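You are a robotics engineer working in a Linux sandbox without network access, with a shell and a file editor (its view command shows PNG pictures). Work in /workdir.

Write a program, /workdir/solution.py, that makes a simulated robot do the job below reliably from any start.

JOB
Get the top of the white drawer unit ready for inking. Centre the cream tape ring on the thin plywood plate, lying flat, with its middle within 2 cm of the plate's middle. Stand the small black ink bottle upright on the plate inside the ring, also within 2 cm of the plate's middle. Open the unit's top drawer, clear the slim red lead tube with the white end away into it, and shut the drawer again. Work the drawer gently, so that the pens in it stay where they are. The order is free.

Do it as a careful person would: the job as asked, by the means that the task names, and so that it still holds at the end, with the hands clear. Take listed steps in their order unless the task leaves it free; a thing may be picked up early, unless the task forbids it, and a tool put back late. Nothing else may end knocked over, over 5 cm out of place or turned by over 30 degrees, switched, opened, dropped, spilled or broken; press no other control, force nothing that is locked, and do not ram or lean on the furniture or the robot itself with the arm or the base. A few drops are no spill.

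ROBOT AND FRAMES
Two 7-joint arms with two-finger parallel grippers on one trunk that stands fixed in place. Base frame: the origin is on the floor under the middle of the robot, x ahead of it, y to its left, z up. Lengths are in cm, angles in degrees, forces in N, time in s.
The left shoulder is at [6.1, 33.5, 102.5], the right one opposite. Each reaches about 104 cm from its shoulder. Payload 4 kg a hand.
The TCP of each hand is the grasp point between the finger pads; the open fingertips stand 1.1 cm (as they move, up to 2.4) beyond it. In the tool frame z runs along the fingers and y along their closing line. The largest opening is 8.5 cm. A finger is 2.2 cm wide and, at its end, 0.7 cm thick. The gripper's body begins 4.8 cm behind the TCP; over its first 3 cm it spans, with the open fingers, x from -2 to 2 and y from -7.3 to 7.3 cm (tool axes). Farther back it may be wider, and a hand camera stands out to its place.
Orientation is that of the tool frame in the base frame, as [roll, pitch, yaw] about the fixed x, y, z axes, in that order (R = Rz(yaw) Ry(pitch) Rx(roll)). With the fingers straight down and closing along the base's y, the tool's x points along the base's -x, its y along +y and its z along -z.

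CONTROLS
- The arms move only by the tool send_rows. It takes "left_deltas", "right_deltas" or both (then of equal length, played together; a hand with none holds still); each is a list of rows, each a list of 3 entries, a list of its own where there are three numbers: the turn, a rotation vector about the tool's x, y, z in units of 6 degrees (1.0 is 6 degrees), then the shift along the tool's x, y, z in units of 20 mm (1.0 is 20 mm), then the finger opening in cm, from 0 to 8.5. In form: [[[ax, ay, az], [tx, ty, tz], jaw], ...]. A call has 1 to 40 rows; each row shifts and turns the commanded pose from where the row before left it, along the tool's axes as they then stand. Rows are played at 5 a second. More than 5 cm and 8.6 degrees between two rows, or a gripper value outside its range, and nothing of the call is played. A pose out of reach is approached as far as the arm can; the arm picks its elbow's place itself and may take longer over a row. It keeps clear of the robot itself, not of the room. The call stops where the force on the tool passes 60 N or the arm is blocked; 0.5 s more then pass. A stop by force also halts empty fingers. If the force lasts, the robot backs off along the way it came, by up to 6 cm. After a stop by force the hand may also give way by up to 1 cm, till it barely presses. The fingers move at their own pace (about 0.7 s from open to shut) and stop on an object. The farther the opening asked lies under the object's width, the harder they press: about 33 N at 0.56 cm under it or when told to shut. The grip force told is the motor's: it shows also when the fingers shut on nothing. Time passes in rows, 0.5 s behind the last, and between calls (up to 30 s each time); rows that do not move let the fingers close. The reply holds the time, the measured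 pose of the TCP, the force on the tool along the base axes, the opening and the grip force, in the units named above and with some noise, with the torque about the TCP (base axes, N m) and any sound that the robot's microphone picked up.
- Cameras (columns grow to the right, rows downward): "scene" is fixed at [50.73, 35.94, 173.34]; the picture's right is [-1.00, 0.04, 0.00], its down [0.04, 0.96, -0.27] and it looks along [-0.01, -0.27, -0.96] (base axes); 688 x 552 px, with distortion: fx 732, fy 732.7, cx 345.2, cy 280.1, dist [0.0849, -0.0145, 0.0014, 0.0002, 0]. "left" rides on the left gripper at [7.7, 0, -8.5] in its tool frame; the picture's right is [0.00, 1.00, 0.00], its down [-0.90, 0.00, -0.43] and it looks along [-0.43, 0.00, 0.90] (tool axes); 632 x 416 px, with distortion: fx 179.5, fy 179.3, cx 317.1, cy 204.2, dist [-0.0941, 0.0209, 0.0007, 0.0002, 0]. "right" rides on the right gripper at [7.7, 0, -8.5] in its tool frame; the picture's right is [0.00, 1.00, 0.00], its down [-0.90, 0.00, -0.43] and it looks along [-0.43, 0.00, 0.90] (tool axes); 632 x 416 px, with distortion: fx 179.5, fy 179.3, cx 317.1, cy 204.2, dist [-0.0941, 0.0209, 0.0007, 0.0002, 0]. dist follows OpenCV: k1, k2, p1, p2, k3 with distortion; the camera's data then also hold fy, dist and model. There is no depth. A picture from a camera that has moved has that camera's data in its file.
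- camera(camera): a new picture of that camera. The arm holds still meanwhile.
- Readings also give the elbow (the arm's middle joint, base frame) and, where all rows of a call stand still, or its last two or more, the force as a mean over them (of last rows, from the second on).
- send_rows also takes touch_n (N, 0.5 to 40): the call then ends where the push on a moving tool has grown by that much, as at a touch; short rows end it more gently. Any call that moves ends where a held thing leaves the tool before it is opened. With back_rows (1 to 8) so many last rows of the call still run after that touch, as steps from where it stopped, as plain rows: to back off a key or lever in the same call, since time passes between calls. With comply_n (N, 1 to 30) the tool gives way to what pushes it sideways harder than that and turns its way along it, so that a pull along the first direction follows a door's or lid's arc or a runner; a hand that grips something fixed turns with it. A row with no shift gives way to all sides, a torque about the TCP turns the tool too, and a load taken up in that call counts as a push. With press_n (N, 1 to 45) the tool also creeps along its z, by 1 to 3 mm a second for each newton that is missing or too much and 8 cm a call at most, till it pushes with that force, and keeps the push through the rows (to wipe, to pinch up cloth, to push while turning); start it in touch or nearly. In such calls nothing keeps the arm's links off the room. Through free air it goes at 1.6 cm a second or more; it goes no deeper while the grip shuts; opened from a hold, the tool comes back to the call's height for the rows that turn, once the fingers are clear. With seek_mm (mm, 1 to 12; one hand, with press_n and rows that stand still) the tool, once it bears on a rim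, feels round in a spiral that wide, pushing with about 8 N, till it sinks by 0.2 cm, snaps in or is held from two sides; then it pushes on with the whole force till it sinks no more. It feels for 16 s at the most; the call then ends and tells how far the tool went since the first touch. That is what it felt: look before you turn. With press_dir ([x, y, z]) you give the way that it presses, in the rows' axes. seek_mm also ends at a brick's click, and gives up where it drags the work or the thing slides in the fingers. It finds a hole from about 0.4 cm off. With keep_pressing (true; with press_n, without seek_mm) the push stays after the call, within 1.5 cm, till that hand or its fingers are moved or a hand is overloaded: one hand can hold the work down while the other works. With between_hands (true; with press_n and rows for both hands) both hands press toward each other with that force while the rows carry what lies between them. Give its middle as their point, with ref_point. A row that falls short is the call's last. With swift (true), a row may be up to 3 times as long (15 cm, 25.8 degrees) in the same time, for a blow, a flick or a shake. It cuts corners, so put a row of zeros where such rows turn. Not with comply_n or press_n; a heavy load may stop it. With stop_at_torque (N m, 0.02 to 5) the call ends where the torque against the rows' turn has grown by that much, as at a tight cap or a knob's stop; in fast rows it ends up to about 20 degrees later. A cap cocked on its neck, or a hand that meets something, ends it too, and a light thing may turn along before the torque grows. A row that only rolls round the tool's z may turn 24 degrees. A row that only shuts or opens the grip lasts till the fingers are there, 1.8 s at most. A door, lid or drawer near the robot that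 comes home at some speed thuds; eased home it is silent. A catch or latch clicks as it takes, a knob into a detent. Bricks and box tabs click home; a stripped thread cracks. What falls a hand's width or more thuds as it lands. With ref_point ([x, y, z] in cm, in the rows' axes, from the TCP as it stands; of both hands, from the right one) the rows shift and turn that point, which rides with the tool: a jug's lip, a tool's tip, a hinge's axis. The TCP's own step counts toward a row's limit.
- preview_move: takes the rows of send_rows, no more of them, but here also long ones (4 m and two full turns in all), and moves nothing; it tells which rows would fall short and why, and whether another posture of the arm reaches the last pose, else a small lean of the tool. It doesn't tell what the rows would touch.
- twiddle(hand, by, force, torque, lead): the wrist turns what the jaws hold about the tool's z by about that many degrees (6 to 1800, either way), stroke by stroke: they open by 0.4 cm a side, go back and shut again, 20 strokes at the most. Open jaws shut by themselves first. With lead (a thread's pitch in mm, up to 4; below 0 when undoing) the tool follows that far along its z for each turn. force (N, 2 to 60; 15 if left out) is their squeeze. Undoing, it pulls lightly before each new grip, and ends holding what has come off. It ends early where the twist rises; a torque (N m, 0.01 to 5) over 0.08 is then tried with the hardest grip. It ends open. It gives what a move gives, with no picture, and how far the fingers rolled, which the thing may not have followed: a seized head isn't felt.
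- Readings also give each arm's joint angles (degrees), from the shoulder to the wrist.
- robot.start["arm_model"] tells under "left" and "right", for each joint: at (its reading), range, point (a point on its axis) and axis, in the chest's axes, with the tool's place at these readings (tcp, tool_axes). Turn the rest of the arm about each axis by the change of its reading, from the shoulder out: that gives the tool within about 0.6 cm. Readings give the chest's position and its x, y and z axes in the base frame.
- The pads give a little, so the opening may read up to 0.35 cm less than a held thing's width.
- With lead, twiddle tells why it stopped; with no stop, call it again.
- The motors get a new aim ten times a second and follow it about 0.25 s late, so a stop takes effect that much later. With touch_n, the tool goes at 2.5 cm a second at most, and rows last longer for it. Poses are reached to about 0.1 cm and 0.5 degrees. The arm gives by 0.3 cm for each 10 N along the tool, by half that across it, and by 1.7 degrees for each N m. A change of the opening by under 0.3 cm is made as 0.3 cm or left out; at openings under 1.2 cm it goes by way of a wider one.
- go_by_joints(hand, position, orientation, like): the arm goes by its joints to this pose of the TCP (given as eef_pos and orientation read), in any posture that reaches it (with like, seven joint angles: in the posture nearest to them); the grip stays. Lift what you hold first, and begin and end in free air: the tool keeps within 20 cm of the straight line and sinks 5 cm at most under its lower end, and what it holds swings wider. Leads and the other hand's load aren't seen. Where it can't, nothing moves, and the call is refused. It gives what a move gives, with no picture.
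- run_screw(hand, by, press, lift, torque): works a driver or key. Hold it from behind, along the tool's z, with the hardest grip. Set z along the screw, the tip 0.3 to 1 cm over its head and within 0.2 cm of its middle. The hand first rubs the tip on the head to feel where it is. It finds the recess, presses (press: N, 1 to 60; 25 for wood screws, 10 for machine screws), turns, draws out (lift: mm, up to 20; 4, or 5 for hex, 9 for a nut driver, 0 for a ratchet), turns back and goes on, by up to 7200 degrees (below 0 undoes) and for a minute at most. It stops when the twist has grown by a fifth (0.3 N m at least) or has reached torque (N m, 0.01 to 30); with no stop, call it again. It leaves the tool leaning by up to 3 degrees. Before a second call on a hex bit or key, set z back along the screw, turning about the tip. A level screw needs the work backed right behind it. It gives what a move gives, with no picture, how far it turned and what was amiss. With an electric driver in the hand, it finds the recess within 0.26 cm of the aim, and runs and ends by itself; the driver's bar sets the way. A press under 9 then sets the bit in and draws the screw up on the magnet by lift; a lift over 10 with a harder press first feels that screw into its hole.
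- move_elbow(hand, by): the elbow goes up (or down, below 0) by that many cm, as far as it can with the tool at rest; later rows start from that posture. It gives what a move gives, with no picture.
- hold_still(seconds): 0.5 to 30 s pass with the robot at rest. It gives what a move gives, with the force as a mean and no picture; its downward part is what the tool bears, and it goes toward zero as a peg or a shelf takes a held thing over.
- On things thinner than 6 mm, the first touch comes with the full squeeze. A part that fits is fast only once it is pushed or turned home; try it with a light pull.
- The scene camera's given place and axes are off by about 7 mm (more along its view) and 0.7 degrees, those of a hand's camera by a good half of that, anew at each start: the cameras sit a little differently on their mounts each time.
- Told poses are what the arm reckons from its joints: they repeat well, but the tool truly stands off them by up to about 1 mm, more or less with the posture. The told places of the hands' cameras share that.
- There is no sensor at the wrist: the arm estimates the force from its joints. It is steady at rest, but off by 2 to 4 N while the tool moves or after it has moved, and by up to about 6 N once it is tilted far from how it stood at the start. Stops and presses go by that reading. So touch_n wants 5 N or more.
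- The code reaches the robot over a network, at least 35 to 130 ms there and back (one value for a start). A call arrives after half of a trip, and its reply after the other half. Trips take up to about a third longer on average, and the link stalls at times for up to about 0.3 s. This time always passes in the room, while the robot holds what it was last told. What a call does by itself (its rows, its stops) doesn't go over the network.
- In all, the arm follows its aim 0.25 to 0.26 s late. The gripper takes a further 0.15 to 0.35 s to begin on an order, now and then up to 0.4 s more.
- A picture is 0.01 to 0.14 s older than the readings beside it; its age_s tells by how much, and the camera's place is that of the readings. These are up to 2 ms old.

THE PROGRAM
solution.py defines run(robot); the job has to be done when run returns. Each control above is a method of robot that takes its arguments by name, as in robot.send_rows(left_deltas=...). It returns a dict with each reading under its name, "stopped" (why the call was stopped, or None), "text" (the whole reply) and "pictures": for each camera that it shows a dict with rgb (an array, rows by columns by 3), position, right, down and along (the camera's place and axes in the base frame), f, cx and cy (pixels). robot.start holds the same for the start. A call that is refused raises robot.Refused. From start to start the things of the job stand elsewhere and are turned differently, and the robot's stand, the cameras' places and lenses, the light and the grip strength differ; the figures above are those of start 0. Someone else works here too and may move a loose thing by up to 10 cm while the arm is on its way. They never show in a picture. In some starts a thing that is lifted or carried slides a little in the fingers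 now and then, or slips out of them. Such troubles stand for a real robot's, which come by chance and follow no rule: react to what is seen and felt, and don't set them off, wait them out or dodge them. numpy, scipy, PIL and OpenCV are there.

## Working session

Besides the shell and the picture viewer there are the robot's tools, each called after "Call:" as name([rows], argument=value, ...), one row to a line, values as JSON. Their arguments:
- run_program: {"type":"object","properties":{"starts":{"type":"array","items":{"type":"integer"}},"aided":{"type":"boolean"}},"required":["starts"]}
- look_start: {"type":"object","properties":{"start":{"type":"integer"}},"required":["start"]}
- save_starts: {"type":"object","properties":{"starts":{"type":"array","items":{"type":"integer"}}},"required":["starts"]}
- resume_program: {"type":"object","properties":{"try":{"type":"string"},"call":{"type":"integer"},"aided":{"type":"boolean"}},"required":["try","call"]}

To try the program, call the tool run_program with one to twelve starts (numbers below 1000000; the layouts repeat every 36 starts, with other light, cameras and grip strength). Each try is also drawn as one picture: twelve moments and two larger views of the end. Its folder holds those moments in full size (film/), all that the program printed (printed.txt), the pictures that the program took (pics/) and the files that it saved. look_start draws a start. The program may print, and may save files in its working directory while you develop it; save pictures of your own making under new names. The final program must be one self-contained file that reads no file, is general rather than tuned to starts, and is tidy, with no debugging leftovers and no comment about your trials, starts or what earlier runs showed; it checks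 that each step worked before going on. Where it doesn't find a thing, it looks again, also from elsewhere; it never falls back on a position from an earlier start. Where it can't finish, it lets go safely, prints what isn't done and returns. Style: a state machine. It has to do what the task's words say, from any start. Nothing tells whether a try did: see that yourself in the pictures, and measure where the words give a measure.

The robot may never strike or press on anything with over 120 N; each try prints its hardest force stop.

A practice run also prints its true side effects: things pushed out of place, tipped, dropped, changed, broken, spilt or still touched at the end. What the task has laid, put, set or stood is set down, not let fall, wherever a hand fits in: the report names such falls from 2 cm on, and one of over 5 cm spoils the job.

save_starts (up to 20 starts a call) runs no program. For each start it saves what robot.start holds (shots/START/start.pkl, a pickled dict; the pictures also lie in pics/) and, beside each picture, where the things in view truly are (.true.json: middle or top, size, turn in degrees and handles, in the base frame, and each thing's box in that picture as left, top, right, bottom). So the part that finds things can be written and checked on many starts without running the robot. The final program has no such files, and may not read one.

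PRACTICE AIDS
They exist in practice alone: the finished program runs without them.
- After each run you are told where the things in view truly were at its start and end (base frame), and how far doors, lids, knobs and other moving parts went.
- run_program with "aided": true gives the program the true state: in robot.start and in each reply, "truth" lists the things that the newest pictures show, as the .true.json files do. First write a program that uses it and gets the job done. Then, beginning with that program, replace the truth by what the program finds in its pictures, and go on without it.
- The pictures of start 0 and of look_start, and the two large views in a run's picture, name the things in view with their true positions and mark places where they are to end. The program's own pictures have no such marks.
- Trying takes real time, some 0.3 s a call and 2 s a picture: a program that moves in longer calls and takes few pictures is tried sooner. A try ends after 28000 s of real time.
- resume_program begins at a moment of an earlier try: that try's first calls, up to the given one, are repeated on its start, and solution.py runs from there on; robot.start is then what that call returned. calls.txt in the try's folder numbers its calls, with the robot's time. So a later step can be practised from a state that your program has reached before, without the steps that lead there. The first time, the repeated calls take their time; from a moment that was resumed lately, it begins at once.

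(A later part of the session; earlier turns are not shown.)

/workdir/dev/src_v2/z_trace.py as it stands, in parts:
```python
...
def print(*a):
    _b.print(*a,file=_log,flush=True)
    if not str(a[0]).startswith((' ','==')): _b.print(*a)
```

Call:
run_program(starts=[833,837,838,841,845,850,857,858,861,864,883,890])

```text
start 833: the program ran to its end; ended at 235 s after 109 calls; force stops 0; side effects: none; picture: runs/037_start833/film.png
truly, at the start (base frame, cm): drafting tape middle [92.0, -0.8, 71.3], turned -90.0 degrees; plywood blank middle [92.0, 2.0, 70.2], turned 0.0 degrees; ink bottle middle [77.0, -15.0, 73.3], turned -90.0 degrees; white unit top drawer middle [85.3, -3.0, 61.0], slid to 0.6 (shut 0.0, open 38.0); lead tube middle [75.7, 7.5, 70.4], turned -167.0 degrees; folded drafting arm protractor head middle [68.2, -38.5, 76.6], turned to -0.0 degrees (shut -45.0, open 45.0); ink bottle cap middle [77.0, -15.0, 76.2], turned -90.0 degrees
truly, at the end (base frame, cm): drafting tape middle [92.2, 2.2, 71.3], turned -89.0 degrees; plywood blank middle [92.0, 2.0, 70.2], turned 0.0 degrees; ink bottle middle [92.2, 2.0, 73.7], turned -82.0 degrees; white unit top drawer middle [85.9, -3.0, 61.0], slid to 0.0 (shut 0.0, open 38.0); lead tube middle [76.0, -8.1, 59.2], turned -180.0 degrees; spring clip jaw middle [67.4, -0.3, 48.4], turned to -0.0 degrees (shut 0.0, open 24.0); spring clip jaw middle [67.3, -7.8, 48.4], turned to -0.0 degrees (shut 0.0, open 24.0); folded drafting arm protractor head middle [68.2, -38.5, 76.6], turned to -0.0 degrees (shut -45.0, open 45.0); ink bottle cap middle [92.2, 2.0, 76.6], turned -82.0 degrees; spring clip jaw middle [67.3, 7.6, 48.4], turned to -0.0 degrees (shut 0.0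, open 24.0); white unit second drawer middle [83.1, -3.0, 49.9], slid to 3.0 (shut 0.0, open 38.0)
truly, parts that move: white unit top drawer slides from 0 (shut) to 380 (open) mm: 6 at the start, -0 to 218.2 on the way, 0 at the end; folded drafting arm protractor head turns from -45 (shut) to 45 (open) degrees: -0 at the start, -0 to -0 on the way, -0 at the end; spring clip jaw turns from 0 (shut) to 24 (open) degrees: -0 at the start, -0 to -0 on the way, -0 at the end; spring clip jaw turns from 0 (shut) to 24 (open) degrees: -0 at the start, -0 to -0 on the way, -0 at the end; spring clip jaw turns from 0 (shut) to 24 (open) degrees: -0 at the start, -0 to -0 on the way, -0 at the end; white unit second drawer slides from 0 (shut) to 380 (open) mm: 30 at the start, 30 to 30 on the way, 30 at the end; white unit third drawer slides from 0 (shut) to 380 (open) mm: 0 at the start, 0 to 0 on the way, 0 at the end; spring clip jaw turns from 0 (shut) to 24 (open) degrees: -0 at the start, -0 to -0 on the way, -0 at the end
The job is done.

start 837: the program ran to its end; ended at 232 s after 115 calls; force stops 0; side effects: none; picture: runs/037_start837/film.png
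truly, at the start (base frame, cm): drafting tape middle [79.7, 22.1, 71.3], turned -45.0 degrees; plywood blank middle [77.8, 24.0, 70.2], turned 45.0 degrees; ink bottle middle [79.2, 1.4, 73.3], turned -45.0 degrees; white unit top drawer middle [76.6, 15.8, 61.0], slid to 0.6 (shut 0.0, open 38.0); lead tube middle [67.2, 12.4, 70.4], turned 26.0 degrees; ink bottle cap middle [79.2, 1.4, 76.2], turned -45.0 degrees; brochure middle [50.5, 51.0, 71.2], turned -45.0 degrees; folded drafting arm protractor head middle [89.6, -21.4, 76.6], turned to -0.0 degrees (shut -45.0, open 45.0); spring clip jaw middle [56.3, 10.6, 48.4], turned to -0.0 degrees (shut 0.0, open 24.0)
truly, at the end (base frame, cm): drafting tape middle [77.9, 24.0, 71.3], turned -42.0 degrees; plywood blank middle [77.8, 24.1, 70.2], turned 45.0 degrees; ink bottle middle [78.0, 24.3, 73.7], turned -32.0 degrees; white unit top drawer middle [77.0, 16.2, 61.0], slid to -0.0 (shut 0.0, open 38.0); lead tube middle [76.0, 6.0, 59.2], turned 45.0 degrees; folded drafting arm protractor head middle [89.6, -21.4, 76.6], turned to -0.0 degrees (shut -45.0, open 45.0); spring clip jaw middle [67.2, -0.3, 48.4], turned to -0.0 degrees (shut 0.0, open 24.0); folded drafting arm middle [103.2, -7.1, 75.3], turned -58.0 degrees; spring clip jaw middle [62.1, 5.0, 48.4], turned to -0.0 degrees (shut 0.0, open 24.0); ink bottle cap middle [78.0, 24.3, 76.6], turned -32.0 degrees; spring clip jaw middle [56.3, 10.6, 48.4], turned to -0.0 degrees (shut 0.0, open 24.0)
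truly, parts that move: white unit top drawer slides from 0 (shut) to 380 (open) mm: 6 at the start, -0 to 222.9 on the way, -0 at the end; folded drafting arm protractor head turns from -45 (shut) to 45 (open) degrees: -0 at the start, -0 to -0 on the way, -0 at the end; spring clip jaw turns from 0 (shut) to 24 (open) degrees: -0 at the start, -0 to -0 on the way, -0 at the end; spring clip jaw turns from 0 (shut) to 24 (open) degrees: -0 at the start, -0 to -0 on the way, -0 at the end; spring clip jaw turns from 0 (shut) to 24 (open) degrees: -0 at the start, -0 to -0 on the way, -0 at the end; spring clip jaw turns from 0 (shut) to 24 (open) degrees: -0 at the start, -0 to -0 on the way, -0 at the end; white unit second drawer slides from 0 (shut) to 380 (open) mm: 30 at the start, 30 to 30 on the way, 30 at the end; white unit third drawer slides from 0 (shut) to 380 (open) mm: 0 at the start, 0 to 0 on the way, 0 at the end
The job is done.

start 838: the program ran to its end; ended at 221 s after 97 calls; force stops 0; side effects: none; picture: runs/037_start838/film.png
truly, at the start (base frame, cm): drafting tape middle [87.0, 14.2, 71.3], turned -90.0 degrees; plywood blank middle [87.0, 17.0, 70.2], turned 0.0 degrees; ink bottle middle [72.0, 0.0, 73.3], turned -90.0 degrees; white unit top drawer middle [80.3, 12.0, 61.0], slid to 0.6 (shut 0.0, open 38.0); lead tube middle [67.4, 15.2, 70.4], turned 159.0 degrees; folded drafting arm protractor head middle [63.2, -23.5, 76.6], turned to -0.0 degrees (shut -45.0, open 45.0); ink bottle cap middle [72.0, 0.0, 76.2], turned -90.0 degrees; folded drafting arm middle [82.9, -23.0, 75.3], turned -103.0 degrees; casement catalogue middle [63.1, -50.4, 85.8], turned -91.0 degrees; stair catalogue middle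 [62.6, -51.2, 86.0], turned -91.0 degrees
truly, at the end (base frame, cm): drafting tape middle [87.2, 16.6, 71.3], turned -87.0 degrees; plywood blank middle [87.0, 17.0, 70.2], turned 0.0 degrees; ink bottle middle [86.7, 16.7, 73.7], turned -75.0 degrees; white unit top drawer middle [80.9, 12.0, 61.0], slid to -0.0 (shut 0.0, open 38.0); ink bottle cap middle [86.7, 16.7, 76.6], turned -75.0 degrees; spring clip jaw middle [62.4, 14.7, 48.4], turned to -0.0 degrees (shut 0.0, open 24.0); spring clip jaw middle [62.3, 7.2, 48.4], turned to -0.0 degrees (shut 0.0, open 24.0); folded drafting arm protractor head middle [63.2, -23.5, 76.6], turned to -0.0 degrees (shut -45.0, open 45.0); spring clip jaw middle [62.3, 22.6, 48.4], turned to -0.0 degrees (shut 0.0, open 24.0); brochure middle [86.7, 55.4, 71.2], turned -90.0 degrees; white unit second drawer middle [78.1, 12.0, 49.9], slid to 3.0 (shut 0.0, open 38.0); folded drafting arm middle [82.9, -23.0, 75.3], turned -103.0 degrees
truly, parts that move: white unit top drawer slides from 0 (shut) to 380 (open) mm: 6 at the start, -0 to 219.5 on the way, -0 at the end; folded drafting arm protractor head turns from -45 (shut) to 45 (open) degrees: -0 at the start, -0 to -0 on the way, -0 at the end; spring clip jaw turns from 0 (shut) to 24 (open) degrees: -0 at the start, -0 to -0 on the way, -0 at the end; spring clip jaw turns from 0 (shut) to 24 (open) degrees: -0 at the start, -0 to -0 on the way, -0 at the end; spring clip jaw turns from 0 (shut) to 24 (open) degrees: -0 at the start, -0 to -0 on the way, -0 at the end; white unit second drawer slides from 0 (shut) to 380 (open) mm: 30 at the start, 30 to 30 on the way, 30 at the end; white unit third drawer slides from 0 (shut) to 380 (open) mm: 0 at the start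, 0 to 0 on the way, 0 at the end; spring clip jaw turns from 0 (shut) to 24 (open) degrees: -0 at the start, -0 to -0 on the way, -0 at the end
The job is done.

start 841: the program ran to its end; ended at 217 s after 99 calls; force stops 0; side effects: none; picture: runs/037_start841/film.png
truly, at the start (base frame, cm): drafting tape middle [76.2, 32.7, 71.3], turned -45.0 degrees; plywood blank middle [74.2, 34.7, 70.2], turned 45.0 degrees; ink bottle middle [75.7, 12.1, 73.3], turned -45.0 degrees; white unit top drawer middle [73.0, 26.4, 61.0], slid to 0.6 (shut 0.0, open 38.0); lead tube middle [62.6, 22.8, 70.4], turned 172.0 degrees; ink bottle cap middle [75.7, 12.1, 76.2], turned -45.0 degrees; brochure middle [46.9, 61.6, 71.2], turned -45.0 degrees; folded drafting arm protractor head middle [86.1, -10.8, 76.6], turned to -0.0 degrees (shut -45.0, open 45.0)
truly, at the end (base frame, cm): drafting tape middle [74.5, 34.8, 71.3], turned -44.0 degrees; plywood blank middle [74.2, 34.7, 70.2], turned 45.0 degrees; ink bottle middle [74.5, 34.8, 73.7], turned -27.0 degrees; white unit top drawer middle [73.5, 26.8, 61.0], slid to -0.0 (shut 0.0, open 38.0); spring clip jaw middle [58.5, 15.7, 48.4], turned to -0.0 degrees (shut 0.0, open 24.0); spring clip jaw middle [63.7, 10.3, 48.4], turned to -0.0 degrees (shut 0.0, open 24.0); folded drafting arm protractor head middle [86.1, -10.8, 76.6], turned to -0.0 degrees (shut -45.0, open 45.0); ink bottle cap middle [74.5, 34.8, 76.6], turned -27.0 degrees; spring clip jaw middle [52.8, 21.2, 48.4], turned to -0.0 degrees (shut 0.0, open 24.0)
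truly, parts that move: white unit top drawer slides from 0 (shut) to 380 (open) mm: 6 at the start, -0 to 222.5 on the way, -0 at the end; folded drafting arm protractor head turns from -45 (shut) to 45 (open) degrees: -0 at the start, -0 to -0 on the way, -0 at the end; spring clip jaw turns from 0 (shut) to 24 (open) degrees: -0 at the start, -0 to -0 on the way, -0 at the end; spring clip jaw turns from 0 (shut) to 24 (open) degrees: -0 at the start, -0 to -0 on the way, -0 at the end; spring clip jaw turns from 0 (shut) to 24 (open) degrees: -0 at the start, -0 to -0 on the way, -0 at the end; white unit second drawer slides from 0 (shut) to 380 (open) mm: 30 at the start, 30 to 30 on the way, 30 at the end; white unit third drawer slides from 0 (shut) to 380 (open) mm: 0 at the start, 0 to 0 on the way, 0 at the end
The job is done.

start 845: the program ran to its end; ended at 225 s after 97 calls; force stops 0; side effects: none; picture: runs/037_start845/film.png
truly, at the start (base frame, cm): drafting tape middle [87.0, 4.2, 71.3], turned -90.0 degrees; plywood blank middle [87.0, 7.0, 70.2], turned 0.0 degrees; ink bottle middle [72.0, -10.0, 73.3], turned -90.0 degrees; white unit top drawer middle [80.3, 2.0, 61.0], slid to 0.6 (shut 0.0, open 38.0); lead tube middle [68.4, 12.3, 70.4], turned 33.0 degrees; folded drafting arm protractor head middle [63.2, -33.5, 76.6], turned to -0.0 degrees (shut -45.0, open 45.0); ink bottle cap middle [72.0, -10.0, 76.2], turned -90.0 degrees; folded drafting arm middle [82.9, -33.0, 75.3], turned -103.0 degrees; casement catalogue middle [63.1, -60.4, 85.8], turned -91.0 degrees; stair catalogue middle [62.6, -61.2, 86.0], turned -91.0 degrees; rural architecture book middle [62.4, -66.0, 86.0], turned -91.0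 degrees; brochure middle [86.8, 45.4, 71.2], turned -90.0 degrees; magazine file middle [61.8, -64.7, 86.2], turned -91.0 degrees; sketch book middle [61.8, -68.8, 88.3], turned -91.0 degrees
truly, at the end (base frame, cm): drafting tape middle [87.0, 7.1, 71.3], turned -88.0 degrees; plywood blank middle [87.0, 7.0, 70.2], turned 0.0 degrees; ink bottle middle [86.8, 7.0, 73.7], turned -83.0 degrees; white unit top drawer middle [80.9, 2.0, 61.0], slid to -0.0 (shut 0.0, open 38.0); lead tube middle [72.3, -4.5, 59.2], turned 0.0 degrees; spring clip jaw middle [62.4, 4.7, 48.4], turned to -0.0 degrees (shut 0.0, open 24.0); ink bottle cap middle [86.8, 7.0, 76.6], turned -83.0 degrees; spring clip jaw middle [62.3, -2.8, 48.4], turned to -0.0 degrees (shut 0.0, open 24.0); folded drafting arm protractor head middle [63.2, -33.5, 76.6], turned to -0.0 degrees (shut -45.0, open 45.0); spring clip jaw middle [62.3, 12.6, 48.4], turned to -0.0 degrees (shut 0.0, open 24.0); white unit second drawer middle [78.1, 2.0, 49.9], slid to 3.0 (shut 0.0, open 38.0)
truly, parts that move: white unit top drawer slides from 0 (shut) to 380 (open) mm: 6 at the start, -0 to 220.3 on the way, -0 at the end; folded drafting arm protractor head turns from -45 (shut) to 45 (open) degrees: -0 at the start, -0 to -0 on the way, -0 at the end; spring clip jaw turns from 0 (shut) to 24 (open) degrees: -0 at the start, -0 to -0 on the way, -0 at the end; spring clip jaw turns from 0 (shut) to 24 (open) degrees: -0 at the start, -0 to -0 on the way, -0 at the end; spring clip jaw turns from 0 (shut) to 24 (open) degrees: -0 at the start, -0 to -0 on the way, -0 at the end; white unit second drawer slides from 0 (shut) to 380 (open) mm: 30 at the start, 30 to 30 on the way, 30 at the end; white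 unit third drawer slides from 0 (shut) to 380 (open) mm: 0 at the start, 0 to 0 on the way, 0 at the end; spring clip jaw turns from 0 (shut) to 24 (open) degrees: -0 at the start, -0 to -0 on the way, -0 at the end
The job is done.

start 850: the program ran to its end; ended at 246 s after 113 calls; force stops 0; side effects: none; picture: runs/037_start850/film.png
truly, at the start (base frame, cm): drafting tape middle [72.7, 36.2, 71.3], turned -45.0 degrees; plywood blank middle [70.7, 38.2, 70.2], turned 45.0 degrees; ink bottle middle [72.1, 15.6, 73.3], turned -45.0 degrees; white unit top drawer middle [69.5, 29.9, 61.0], slid to 0.6 (shut 0.0, open 38.0); lead tube middle [54.7, 34.1, 70.4], turned -138.0 degrees; ink bottle cap middle [72.1, 15.6, 76.2], turned -45.0 degrees
truly, at the end (base frame, cm): drafting tape middle [70.8, 38.2, 71.3], turned -43.0 degrees; plywood blank middle [70.7, 38.2, 70.2], turned 45.0 degrees; ink bottle middle [70.8, 38.3, 73.7], turned -33.0 degrees; white unit top drawer middle [69.9, 30.3, 61.0], slid to 0.0 (shut 0.0, open 38.0); lead tube middle [68.5, 19.7, 59.2], turned -136.0 degrees; lettering machine clear key middle [3.3, 89.9, 81.2], slid to -0.0 (shut 0.0, open 0.3); folded drafting arm protractor head middle [82.5, -7.3, 76.6], turned to -0.0 degrees (shut -45.0, open 45.0); lettering machine l key middle [4.5, 92.6, 81.2], slid to -0.0 (shut 0.0, open 0.3); lettering machine m key middle [-0.8, 94.0, 81.2], slid to -0.0 (shut 0.0, open 0.3); lettering machine p key middle [7.8, 93.3, 81.2], slid to -0.0 (shut 0.0, open 0.3); lettering machine k key middle [2.5, 94.6, 81.2], slid to -0.0 (shut 0.0, open 0.3); lettering machine n key middle [-2.8, 96.0, 81.2], slid to -0.0 (shut 0.0, open 0.3); lettering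 machine o key middle [5.9, 95.2, 81.2], slid to -0.0 (shut 0.0, open 0.3); lettering machine j key middle [0.6, 96.6, 81.2], slid to -0.0 (shut 0.0, open 0.3); lettering machine i key middle [3.9, 97.2, 81.2], slid to -0.0 (shut 0.0, open 0.3); lettering machine write button middle [9.9, 96.4, 81.2], slid to -0.0 (shut 0.0, open 0.3)
truly, parts that move: white unit top drawer slides from 0 (shut) to 380 (open) mm: 6 at the start, 0 to 219.2 on the way, 0 at the end; folded drafting arm protractor head turns from -45 (shut) to 45 (open) degrees: -0 at the start, -0 to -0 on the way, -0 at the end; spring clip jaw turns from 0 (shut) to 24 (open) degrees: -0 at the start, -0 to -0 on the way, -0 at the end; spring clip jaw turns from 0 (shut) to 24 (open) degrees: -0 at the start, -0 to -0 on the way, -0 at the end; spring clip jaw turns from 0 (shut) to 24 (open) degrees: -0 at the start, -0 to -0 on the way, -0 at the end; white unit second drawer slides from 0 (shut) to 380 (open) mm: 30 at the start, 30 to 30 on the way, 30 at the end; white unit third drawer slides from 0 (shut) to 380 (open) mm: 0 at the start, 0 to 0 on the way, 0 at the end; spring clip jaw turns from 0 (shut) to 24 (open) degrees: -0 at the start, -0 to -0 on the way, -0 at the end
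STAND_BOTTLE: the right hand was stopped: stopped in row 4 (right hand): the held thing left the tool; the commanded pose is now the measured one
The job is done.

start 857: the program ran to its end; ended at 282 s after 129 calls; force stops 0; side effects: none; picture: runs/037_start857/film.png
truly, at the start (base frame, cm): drafting tape middle [76.2, 32.7, 71.3], turned -45.0 degrees; plywood blank middle [74.2, 34.7, 70.2], turned 45.0 degrees; ink bottle middle [75.7, 12.1, 73.3], turned -45.0 degrees; white unit top drawer middle [73.0, 26.4, 61.0], slid to 0.6 (shut 0.0, open 38.0); lead tube middle [57.1, 25.9, 70.4], turned -123.0 degrees; lettering machine p key middle [11.3, 89.7, 81.2], slid to -0.0 (shut 0.0, open 0.3); lettering machine clear key middle [6.8, 86.3, 81.2], slid to -0.0 (shut 0.0, open 0.3); lettering machine l key middle [8.0, 89.1, 81.2], slid to -0.0 (shut 0.0, open 0.3); lettering machine write button middle [13.4, 92.9, 81.2], slid to -0.0 (shut 0.0, open 0.3); lettering machine o key middle [9.4, 91.7, 81.2], slid to -0.0 (shut 0.0, open 0.3); glue bottle middle [47.5, 94.7, 107.3], turned -51.0 degrees; lettering machine k key middle [6.0, 91.1, 81.2], slid to -0.0 (shut 0.0, open 0.3); lettering machine i key middle [7.4, 93.7, 81.2], slid to -0.0 (shut 0.0, open 0.3); lettering machine m key middle [2.7, 90.4, 81.2], slid to -0.0 (shut 0.0, open 0.3); lettering machine j key middle [4.1, 93.1, 81.2], slid to -0.0 (shut 0.0, open 0.3); lettering machine u key middle [5.4, 95.7, 81.2], slid to -0.0 (shut 0.0, open 0.3)
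truly, at the end (base frame, cm): drafting tape middle [74.4, 34.7, 71.3], turned -43.0 degrees; plywood blank middle [74.2, 34.7, 70.2], turned 45.0 degrees; ink bottle middle [74.3, 34.6, 73.7], turned -25.0 degrees; white unit top drawer middle [73.5, 26.8, 61.0], slid to 0.0 (shut 0.0, open 38.0); lead tube middle [71.1, 15.1, 59.2], turned -133.0 degrees; lettering machine p key middle [11.3, 89.7, 81.2], slid to -0.0 (shut 0.0, open 0.3); lettering machine clear key middle [6.8, 86.3, 81.2], slid to -0.0 (shut 0.0, open 0.3); lettering machine l key middle [8.0, 89.1, 81.2], slid to -0.0 (shut 0.0, open 0.3); lettering machine write button middle [13.4, 92.9, 81.2], slid to -0.0 (shut 0.0, open 0.3); lettering machine o key middle [9.4, 91.7, 81.2], slid to -0.0 (shut 0.0, open 0.3); glue bottle middle [47.5, 94.7, 107.3], turned -51.0 degrees; lettering machine k key middle [6.0, 91.1, 81.2], slid to -0.0 (shut 0.0, open 0.3); lettering machine i key middle [7.4, 93.7, 81.2], slid to -0.0 (shut 0.0, open 0.3); lettering machine m key middle [2.7, 90.4, 81.2], slid to -0.0 (shut 0.0, open 0.3); lettering machine j key middle [4.1, 93.1, 81.2], slid to -0.0 (shut 0.0, open 0.3); lettering machine u key middle [5.4, 95.7, 81.2], slid to -0.0 (shut 0.0, open 0.3)
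truly, parts that move: white unit top drawer slides from 0 (shut) to 380 (open) mm: 6 at the start, -0 to 219.9 on the way, 0 at the end; lettering machine p key slides from 0 (shut) to 3 (open) mm: -0 at the start, -0 to -0 on the way, -0 at the end; lettering machine clear key slides from 0 (shut) to 3 (open) mm: -0 at the start, -0 to -0 on the way, -0 at the end; lettering machine l key slides from 0 (shut) to 3 (open) mm: -0 at the start, -0 to -0 on the way, -0 at the end; lettering machine write button slides from 0 (shut) to 3 (open) mm: -0 at the start, -0 to -0 on the way, -0 at the end; lettering machine o key slides from 0 (shut) to 3 (open) mm: -0 at the start, -0 to -0 on the way, -0 at the end; lettering machine k key slides from 0 (shut) to 3 (open) mm: -0 at the start, -0 to -0 on the way, -0 at the end; lettering machine i key slides from 0 (shut) to 3 (open) mm: -0 at the start, -0 to -0 on the way, -0 at the end
STOW_TUBE: the right hand was stopped: stopped in row 7 (right hand): the held thing left the tool; the commanded pose is now the measured one
STAND_BOTTLE: the right hand was stopped: stopped in row 8 (right hand): the held thing left the tool; the commanded pose is now the measured one
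STAND_BOTTLE: the right hand was stopped: stopped in row 9 (right hand): the held thing left the tool; the commanded pose is now the measured one
The job is done.

start 858: the program ran to its end; ended at 228 s after 92 calls; force stops 0; side effects: none; picture: runs/037_start858/film.png
truly, at the start (base frame, cm): drafting tape middle [87.0, -5.8, 71.3], turned -90.0 degrees; plywood blank middle [87.0, -3.0, 70.2], turned 0.0 degrees; ink bottle middle [72.0, -20.0, 73.3], turned -90.0 degrees; white unit top drawer middle [80.3, -8.0, 61.0], slid to 0.6 (shut 0.0, open 38.0); lead tube middle [70.1, -5.1, 70.4], turned -10.0 degrees; folded drafting arm protractor head middle [63.2, -43.5, 76.6], turned to -0.0 degrees (shut -45.0, open 45.0); ink bottle cap middle [72.0, -20.0, 76.2], turned -90.0 degrees; folded drafting arm middle [82.9, -43.0, 75.3], turned -103.0 degrees
truly, at the end (base frame, cm): drafting tape middle [87.2, -3.1, 71.3], turned -90.0 degrees; plywood blank middle [87.0, -3.0, 70.2], turned 0.0 degrees; ink bottle middle [87.2, -3.1, 73.7], turned -81.0 degrees; white unit top drawer middle [80.9, -8.0, 61.0], slid to -0.0 (shut 0.0, open 38.0); lead tube middle [72.6, -14.5, 59.2], turned 0.0 degrees; ink bottle cap middle [87.2, -3.1, 76.6], turned -81.0 degrees; folded drafting arm protractor head middle [63.2, -43.5, 76.6], turned to -0.0 degrees (shut -45.0, open 45.0); spring clip jaw middle [62.4, -5.3, 48.4], turned to -0.0 degrees (shut 0.0, open 24.0); spring clip jaw middle [62.3, -12.8, 48.4], turned to -0.0 degrees (shut 0.0, open 24.0); spring clip jaw middle [62.3, 2.6, 48.4], turned to -0.0 degrees (shut 0.0, open 24.0); folded drafting arm middle [82.9, -43.0, 75.3], turned -103.0 degrees
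truly, parts that move: white unit top drawer slides from 0 (shut) to 380 (open) mm: 6 at the start, -0 to 219.7 on the way, -0 at the end; folded drafting arm protractor head turns from -45 (shut) to 45 (open) degrees: -0 at the start, -0 to -0 on the way, -0 at the end; spring clip jaw turns from 0 (shut) to 24 (open) degrees: -0 at the start, -0 to -0 on the way, -0 at the end; spring clip jaw turns from 0 (shut) to 24 (open) degrees: -0 at the start, -0 to -0 on the way, -0 at the end; spring clip jaw turns from 0 (shut) to 24 (open) degrees: -0 at the start, -0 to -0 on the way, -0 at the end; white unit second drawer slides from 0 (shut) to 380 (open) mm: 30 at the start, 30 to 30 on the way, 30 at the end; white unit third drawer slides from 0 (shut) to 380 (open) mm: 0 at the start, 0 to 0 on the way, 0 at the end; spring clip jaw turns from 0 (shut) to 24 (open) degrees: -0 at the start, -0 to -0 on the way, -0 at the end
The job is done.

start 861: the program ran to its end; ended at 204 s after 96 calls; force stops 0; side effects: none; picture: runs/037_start861/film.png
truly, at the start (base frame, cm): drafting tape middle [79.7, 29.2, 71.3], turned -45.0 degrees; plywood blank middle [77.8, 31.1, 70.2], turned 45.0 degrees; ink bottle middle [79.2, 8.5, 73.3], turned -45.0 degrees; white unit top drawer middle [76.6, 22.8, 61.0], slid to 0.6 (shut 0.0, open 38.0); lead tube middle [68.0, 19.9, 70.4], turned 120.0 degrees; brochure middle [50.5, 58.1, 71.2], turned -45.0 degrees; ink bottle cap middle [79.2, 8.5, 76.2], turned -45.0 degrees; folded drafting arm protractor head middle [89.6, -14.3, 76.6], turned to -0.0 degrees (shut -45.0, open 45.0)
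truly, at the end (base frame, cm): drafting tape middle [78.0, 31.3, 71.3], turned -43.0 degrees; plywood blank middle [77.8, 31.1, 70.2], turned 45.0 degrees; ink bottle middle [78.0, 31.3, 73.7], turned -32.0 degrees; white unit top drawer middle [77.0, 23.3, 61.0], slid to -0.0 (shut 0.0, open 38.0); lead tube middle [76.5, 13.6, 59.2], turned 44.0 degrees; spring clip jaw middle [62.1, 12.1, 48.4], turned to -0.0 degrees (shut 0.0, open 24.0); spring clip jaw middle [67.2, 6.7, 48.4], turned to -0.0 degrees (shut 0.0, open 24.0); folded drafting arm protractor head middle [89.6, -14.3, 76.6], turned to -0.0 degrees (shut -45.0, open 45.0); ink bottle cap middle [78.0, 31.3, 76.6], turned -32.0 degrees; spring clip jaw middle [56.3, 17.6, 48.4], turned to -0.0 degrees (shut 0.0, open 24.0); brochure middle [50.5, 58.1, 71.2], turned -45.0 degrees; white unit second drawer middle [75.0, 21.3, 49.9], slid to 3.0 (shut 0.0, open 38.0)
truly, parts that move: white unit top drawer slides from 0 (shut) to 380 (open) mm: 6 at the start, -0 to 219.2 on the way, -0 at the end; folded drafting arm protractor head turns from -45 (shut) to 45 (open) degrees: -0 at the start, -0 to -0 on the way, -0 at the end; spring clip jaw turns from 0 (shut) to 24 (open) degrees: -0 at the start, -0 to -0 on the way, -0 at the end; white unit second drawer slides from 0 (shut) to 380 (open) mm: 30 at the start, 30 to 30 on the way, 30 at the end; spring clip jaw turns from 0 (shut) to 24 (open) degrees: -0 at the start, -0 to -0 on the way, -0 at the end; spring clip jaw turns from 0 (shut) to 24 (open) degrees: -0 at the start, -0 to -0 on the way, -0 at the end; spring clip jaw turns from 0 (shut) to 24 (open) degrees: -0 at the start, -0 to -0 on the way, -0 at the end; white unit third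 drawer slides from 0 (shut) to 380 (open) mm: 0 at the start, 0 to 0 on the way, 0 at the end
The job is done.

start 864: the program ran to its end; ended at 233 s after 101 calls; force stops 0; side effects: none; picture: runs/037_start864/film.png
truly, at the start (base frame, cm): drafting tape middle [69.1, 25.6, 71.3], turned -45.0 degrees; plywood blank middle [67.2, 27.6, 70.2], turned 45.0 degrees; ink bottle middle [68.6, 4.9, 73.3], turned -45.0 degrees; white unit top drawer middle [66.0, 19.3, 61.0], slid to 0.6 (shut 0.0, open 38.0); lead tube middle [59.8, 13.9, 70.4], turned -113.0 degrees; ink bottle cap middle [68.6, 4.9, 76.2], turned -45.0 degrees; brochure middle [39.8, 54.6, 71.2], turned -45.0 degrees; folded drafting arm protractor head middle [79.0, -17.9, 76.6], turned to -0.0 degrees (shut -45.0, open 45.0); brochure middle [56.2, 71.3, 71.2], turned -47.0 degrees; folded drafting arm middle [92.6, -3.6, 75.3], turned -58.0 degrees; white unit second drawer middle [64.4, 17.7, 49.9], slid to 3.0 (shut 0.0, open 38.0)
truly, at the end (base frame, cm): drafting tape middle [67.4, 27.7, 71.3], turned -43.0 degrees; plywood blank middle [67.2, 27.6, 70.2], turned 45.0 degrees; ink bottle middle [67.5, 27.7, 73.7], turned -32.0 degrees; white unit top drawer middle [66.4, 19.7, 61.0], slid to -0.0 (shut 0.0, open 38.0); spring clip jaw middle [51.5, 8.6, 48.4], turned to -0.0 degrees (shut 0.0, open 24.0); spring clip jaw middle [56.6, 3.2, 48.4], turned to -0.0 degrees (shut 0.0, open 24.0); ink bottle cap middle [67.5, 27.7, 76.6], turned -32.0 degrees; folded drafting arm protractor head middle [79.0, -17.9, 76.6], turned to -0.0 degrees (shut -45.0, open 45.0); spring clip jaw middle [45.7, 14.1, 48.4], turned to -0.0 degrees (shut 0.0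, open 24.0); white unit second drawer middle [64.4, 17.7, 49.9], slid to 3.0 (shut 0.0, open 38.0)
truly, parts that move: white unit top drawer slides from 0 (shut) to 380 (open) mm: 6 at the start, -0 to 219.8 on the way, -0 at the end; folded drafting arm protractor head turns from -45 (shut) to 45 (open) degrees: -0 at the start, -0 to -0 on the way, -0 at the end; white unit second drawer slides from 0 (shut) to 380 (open) mm: 30 at the start, 30 to 30 on the way, 30 at the end; spring clip jaw turns from 0 (shut) to 24 (open) degrees: -0 at the start, -0 to -0 on the way, -0 at the end; spring clip jaw turns from 0 (shut) to 24 (open) degrees: -0 at the start, -0 to -0 on the way, -0 at the end; spring clip jaw turns from 0 (shut) to 24 (open) degrees: -0 at the start, -0 to -0 on the way, -0 at the end; white unit third drawer slides from 0 (shut) to 380 (open) mm: 0 at the start, 0 to 0 on the way, 0 at the end
The job is done.

start 883: the program ran to its end; ended at 207 s after 96 calls; force stops 0; side effects: none; picture: runs/037_start883/film.png
truly, at the start (base frame, cm): drafting tape middle [72.7, 22.1, 71.3], turned -45.0 degrees; plywood blank middle [70.7, 24.1, 70.2], turned 45.0 degrees; ink bottle middle [72.1, 1.4, 73.3], turned -45.0 degrees; white unit top drawer middle [69.5, 15.8, 61.0], slid to 0.6 (shut 0.0, open 38.0); lead tube middle [64.5, 2.7, 70.4], turned 40.0 degrees; folded drafting arm protractor head middle [82.5, -21.4, 76.6], turned to -0.0 degrees (shut -45.0, open 45.0); ink bottle cap middle [72.1, 1.4, 76.2], turned -45.0 degrees; folded drafting arm middle [96.1, -7.1, 75.3], turned -58.0 degrees
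truly, at the end (base frame, cm): drafting tape middle [70.8, 24.2, 71.3], turned -43.0 degrees; plywood blank middle [70.7, 24.1, 70.2], turned 45.0 degrees; ink bottle middle [70.9, 24.3, 73.7], turned -31.0 degrees; white unit top drawer middle [69.9, 16.2, 61.0], slid to 0.0 (shut 0.0, open 38.0); lead tube middle [68.5, 5.6, 59.2], turned 45.0 degrees; ink bottle cap middle [70.9, 24.3, 76.6], turned -31.0 degrees; folded drafting arm protractor head middle [82.5, -21.4, 76.6], turned to -0.0 degrees (shut -45.0, open 45.0); spring clip jaw middle [55.0, 5.1, 48.4], turned to -0.0 degrees (shut 0.0, open 24.0); spring clip jaw middle [60.1, -0.3, 48.4], turned to -0.0 degrees (shut 0.0, open 24.0); spring clip jaw middle [49.3, 10.6, 48.4], turned to -0.0 degrees (shut 0.0, open 24.0)
truly, parts that move: white unit top drawer slides from 0 (shut) to 380 (open) mm: 6 at the start, 0 to 221.1 on the way, 0 at the end; folded drafting arm protractor head turns from -45 (shut) to 45 (open) degrees: -0 at the start, -0 to -0 on the way, -0 at the end; spring clip jaw turns from 0 (shut) to 24 (open) degrees: -0 at the start, -0 to -0 on the way, -0 at the end; spring clip jaw turns from 0 (shut) to 24 (open) degrees: -0 at the start, -0 to -0 on the way, -0 at the end; spring clip jaw turns from 0 (shut) to 24 (open) degrees: -0 at the start, -0 to -0 on the way, -0 at the end; white unit second drawer slides from 0 (shut) to 380 (open) mm: 30 at the start, 30 to 30 on the way, 30 at the end; white unit third drawer slides from 0 (shut) to 380 (open) mm: 0 at the start, 0 to 0 on the way, 0 at the end; spring clip jaw turns from 0 (shut) to 24 (open) degrees: -0 at the start, -0 to -0 on the way, -0 at the end
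The job is done.

start 890: the program ran to its end; ended at 200 s after 95 calls; force stops 0; side effects: none; picture: runs/037_start890/film.png
truly, at the start (base frame, cm): drafting tape middle [76.2, 25.7, 71.3], turned -45.0 degrees; plywood blank middle [74.2, 27.6, 70.2], turned 45.0 degrees; ink bottle middle [75.7, 5.0, 73.3], turned -45.0 degrees; white unit top drawer middle [73.0, 19.3, 61.0], slid to 0.6 (shut 0.0, open 38.0); lead tube middle [60.2, 13.1, 70.4], turned -139.0 degrees; ink bottle cap middle [75.7, 5.0, 76.2], turned -45.0 degrees; folded drafting arm protractor head middle [86.1, -17.8, 76.6], turned to -0.0 degrees (shut -45.0, open 45.0); brochure middle [46.9, 54.6, 71.2], turned -45.0 degrees
truly, at the end (base frame, cm): drafting tape middle [74.3, 27.7, 71.3], turned -43.0 degrees; plywood blank middle [74.2, 27.6, 70.2], turned 45.0 degrees; ink bottle middle [74.3, 27.7, 73.7], turned -32.0 degrees; white unit top drawer middle [73.5, 19.8, 61.0], slid to -0.0 (shut 0.0, open 38.0); lead tube middle [71.0, 8.1, 59.2], turned -135.0 degrees; ink bottle cap middle [74.3, 27.7, 76.6], turned -32.0 degrees; folded drafting arm protractor head middle [86.1, -17.8, 76.6], turned to -0.0 degrees (shut -45.0, open 45.0); spring clip jaw middle [58.5, 8.6, 48.4], turned to -0.0 degrees (shut 0.0, open 24.0); spring clip jaw middle [63.7, 3.2, 48.4], turned to -0.0 degrees (shut 0.0, open 24.0); brochure middle [46.9, 54.6, 71.2], turned -45.0 degrees; spring clip jaw middle [52.8, 14.1, 48.4], turned to -0.0 degrees (shut 0.0, open 24.0); folded drafting arm middle [99.6, -3.5, 75.3], turned -58.0 degrees
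truly, parts that move: white unit top drawer slides from 0 (shut) to 380 (open) mm: 6 at the start, -0 to 219.9 on the way, -0 at the end; folded drafting arm protractor head turns from -45 (shut) to 45 (open) degrees: -0 at the start, -0 to -0 on the way, -0 at the end; spring clip jaw turns from 0 (shut) to 24 (open) degrees: -0 at the start, -0 to -0 on the way, -0 at the end; spring clip jaw turns from 0 (shut) to 24 (open) degrees: -0 at the start, -0 to -0 on the way, -0 at the end; spring clip jaw turns from 0 (shut) to 24 (open) degrees: -0 at the start, -0 to -0 on the way, -0 at the end; white unit second drawer slides from 0 (shut) to 380 (open) mm: 30 at the start, 30 to 30 on the way, 30 at the end; white unit third drawer slides from 0 (shut) to 380 (open) mm: 0 at the start, 0 to 0 on the way, 0 at the end; spring clip jaw turns from 0 (shut) to 24 (open) degrees: -0 at the start, -0 to -0 on the way, -0 at the end
The job is done.
```

```bash
cd /workdir; python - <<'E'
from PIL import Image, ImageDraw
import glob,os
rows=[]
W,H=344,276
im=Image.new('RGB',(W*4,H*3))
for r,s in enumerate((838,841,864)):
    fs=sorted(glob.glob(f'runs/037_start{s}/film/*.png'))
    print(s,[os.path.basename(f) for f in fs])
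    for c,i in enumerate((4,5,6,7)):
        p=Image.open(fs[i]).convert('RGB').resize((W,H)); ImageDraw.Draw(p).text((4,4),f'{s} {os.path.basename(fs[i])}',fill=(0,255,0)); im.paste(p,(c*W,r*H))
im.save('dev/check037.png')
E
cmp solution.py dev/final_037.py && cmp solution.py runs/037_start890/solution.py && echo final-in-place
```

```text
838 ['00_0s.png', '01_28s.png', '02_42s.png', '03_67s.png', '04_82s.png', '05_99s.png', '06_114s.png', '07_130s.png', '08_150s.png', '09_180s.png', '10_202s.png', '11_221s.png']
841 ['00_0s.png', '01_18s.png', '02_36s.png', '03_54s.png', '04_75s.png', '05_86s.png', '06_108s.png', '07_123s.png', '08_151s.png', '09_169s.png', '10_204s.png', '11_217s.png']
864 ['00_0s.png', '01_13s.png', '02_36s.png', '03_55s.png', '04_76s.png', '05_88s.png', '06_109s.png', '07_125s.png', '08_150s.png', '09_170s.png', '10_212s.png', '11_233s.png']
final-in-place
```

View /workdir/dev/check037.png

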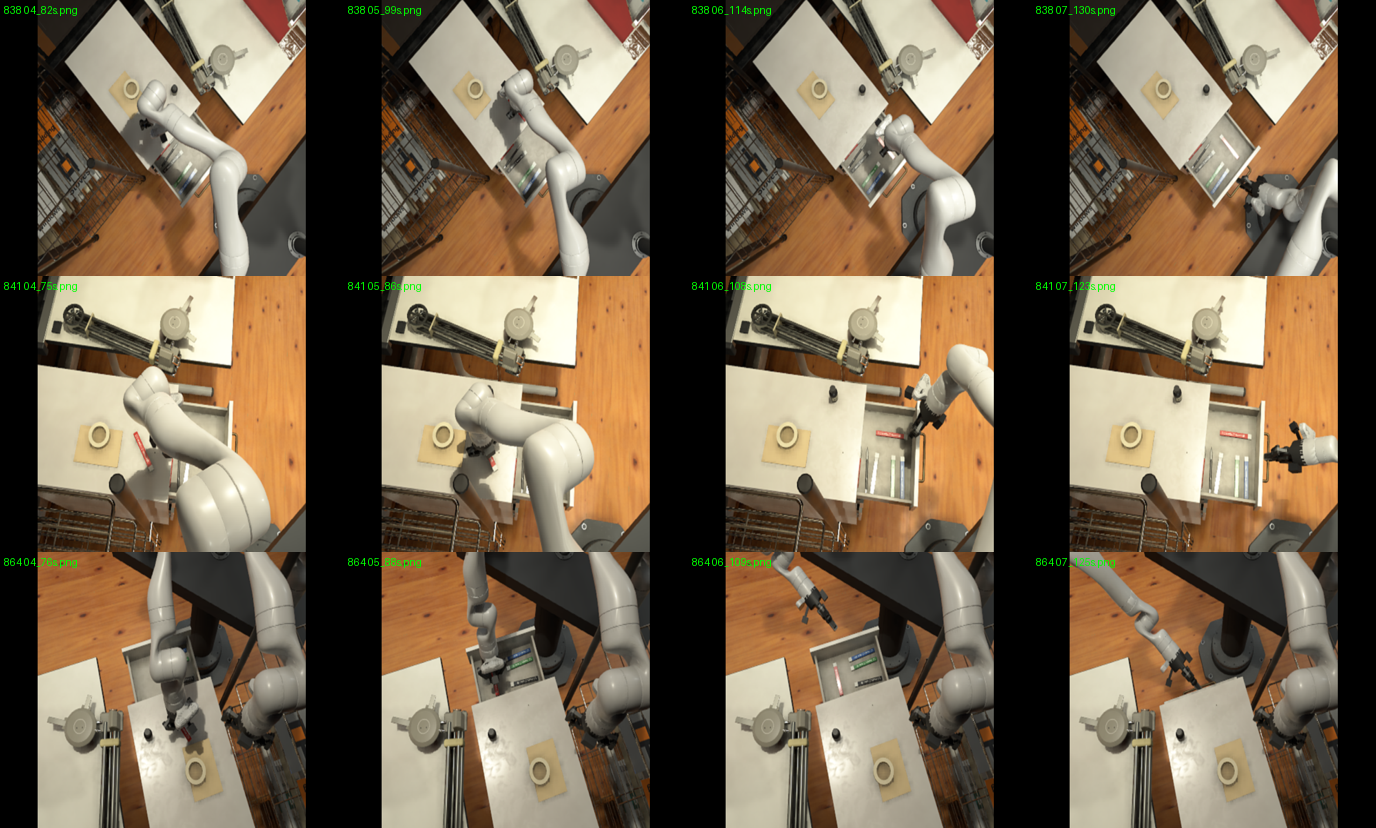

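View /workdir/runs/037_start857/film.png

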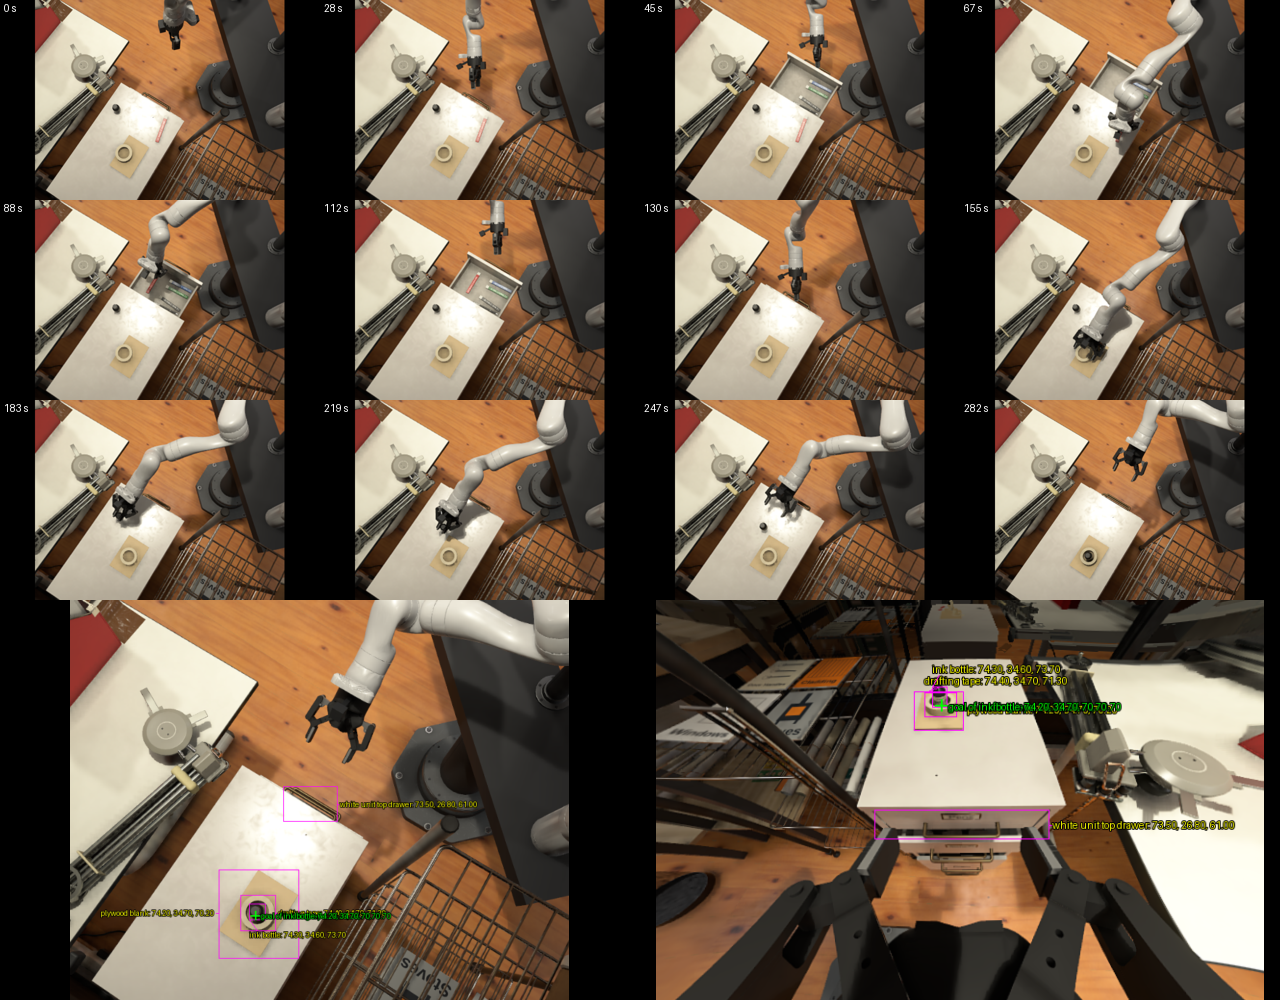

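```bash
cd /workdir; sed -n 12,45p runs/037_start857/calls.txt | tr '\n' ';'; echo; ls runs/037_start857/pics/*.png | xargs -n1 basename | tr '\n' ' '; python - <<'E'
from PIL import Image, ImageDraw
import glob,os
fs=[f for f in sorted(glob.glob('runs/037_start857/pics/*_right.png'))][4:13]
W,H=474,312
im=Image.new('RGB',(W*3,H*3))
for k,f in enumerate(fs):
    p=Image.open(f).convert('RGB').resize((W,H)); ImageDraw.Draw(p).text((4,4),os.path.basename(f),fill=(0,255,0)); im.paste(p,(k%3*W,k//3*H))
im.save('dev/check857.png')
E
```

```text
12 34.8 s send_rows;13 45.3 s send_rows;14 46.7 s send_rows;15 48.5 s send_rows;16 48.5 s camera;17 51.4 s go_by_joints;18 53.2 s send_rows;19 53.2 s camera;20 61.3 s go_by_joints;21 61.4 s camera;22 63.9 s send_rows;23 65.0 s send_rows;24 65.1 s camera;25 66.5 s send_rows;26 68.9 s send_rows;27 70.5 s send_rows;28 71.7 s send_rows;29 75.8 s send_rows;30 80.0 s send_rows;31 81.8 s send_rows;32 83.1 s send_rows;33 88.1 s send_rows;34 88.2 s camera;35 91.8 s go_by_joints;36 93.6 s send_rows;37 93.7 s camera;38 99.9 s go_by_joints;39 100.0 s camera;40 102.9 s go_by_joints;41 103.0 s camera;42 112.5 s go_by_joints;43 112.5 s camera;44 114.6 s send_rows;45 115.4 s send_rows;
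000_left.png 000_right.png 000_scene.png 003_right.png 007_right.png 010_right.png 021_right.png 025_right.png 028_right.png 031_right.png 045_right.png 049_right.png 052_right.png 054_right.png 057_right.png 071_right.png 077_right.png 079_right.png 086_right.png 091_right.png 094_right.png 098_right.png 107_right.png 111_right.png 113_right.png 116_right.png 119_right.png 128_right.png 132_right.png 135_right.png 138_right.png 141_right.png 148_right.png 152_right.png 156_right.png 158_right.png 
```

View /workdir/dev/check857.png

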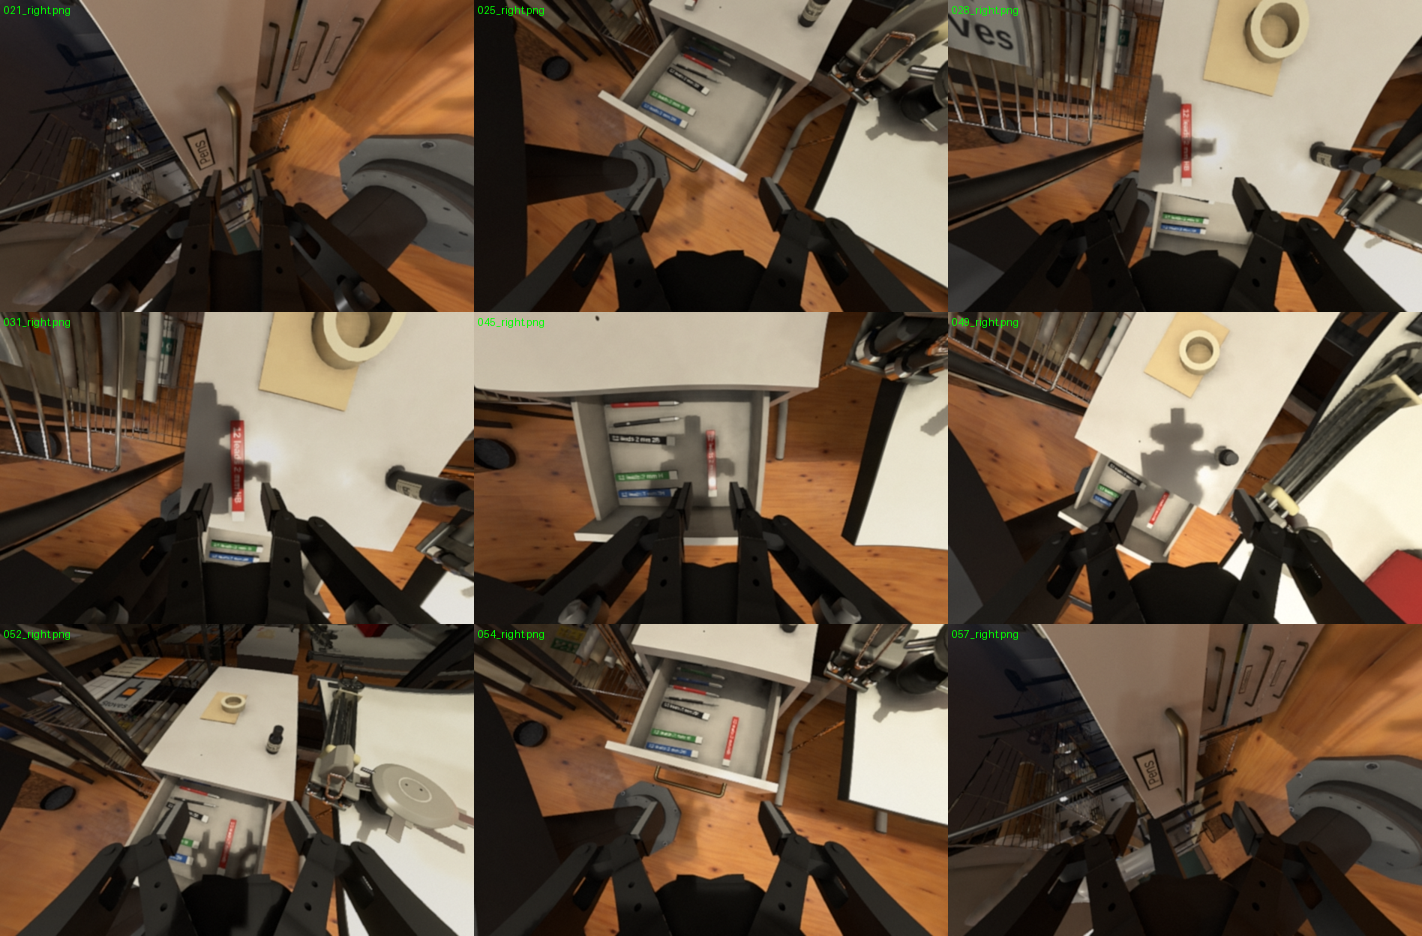

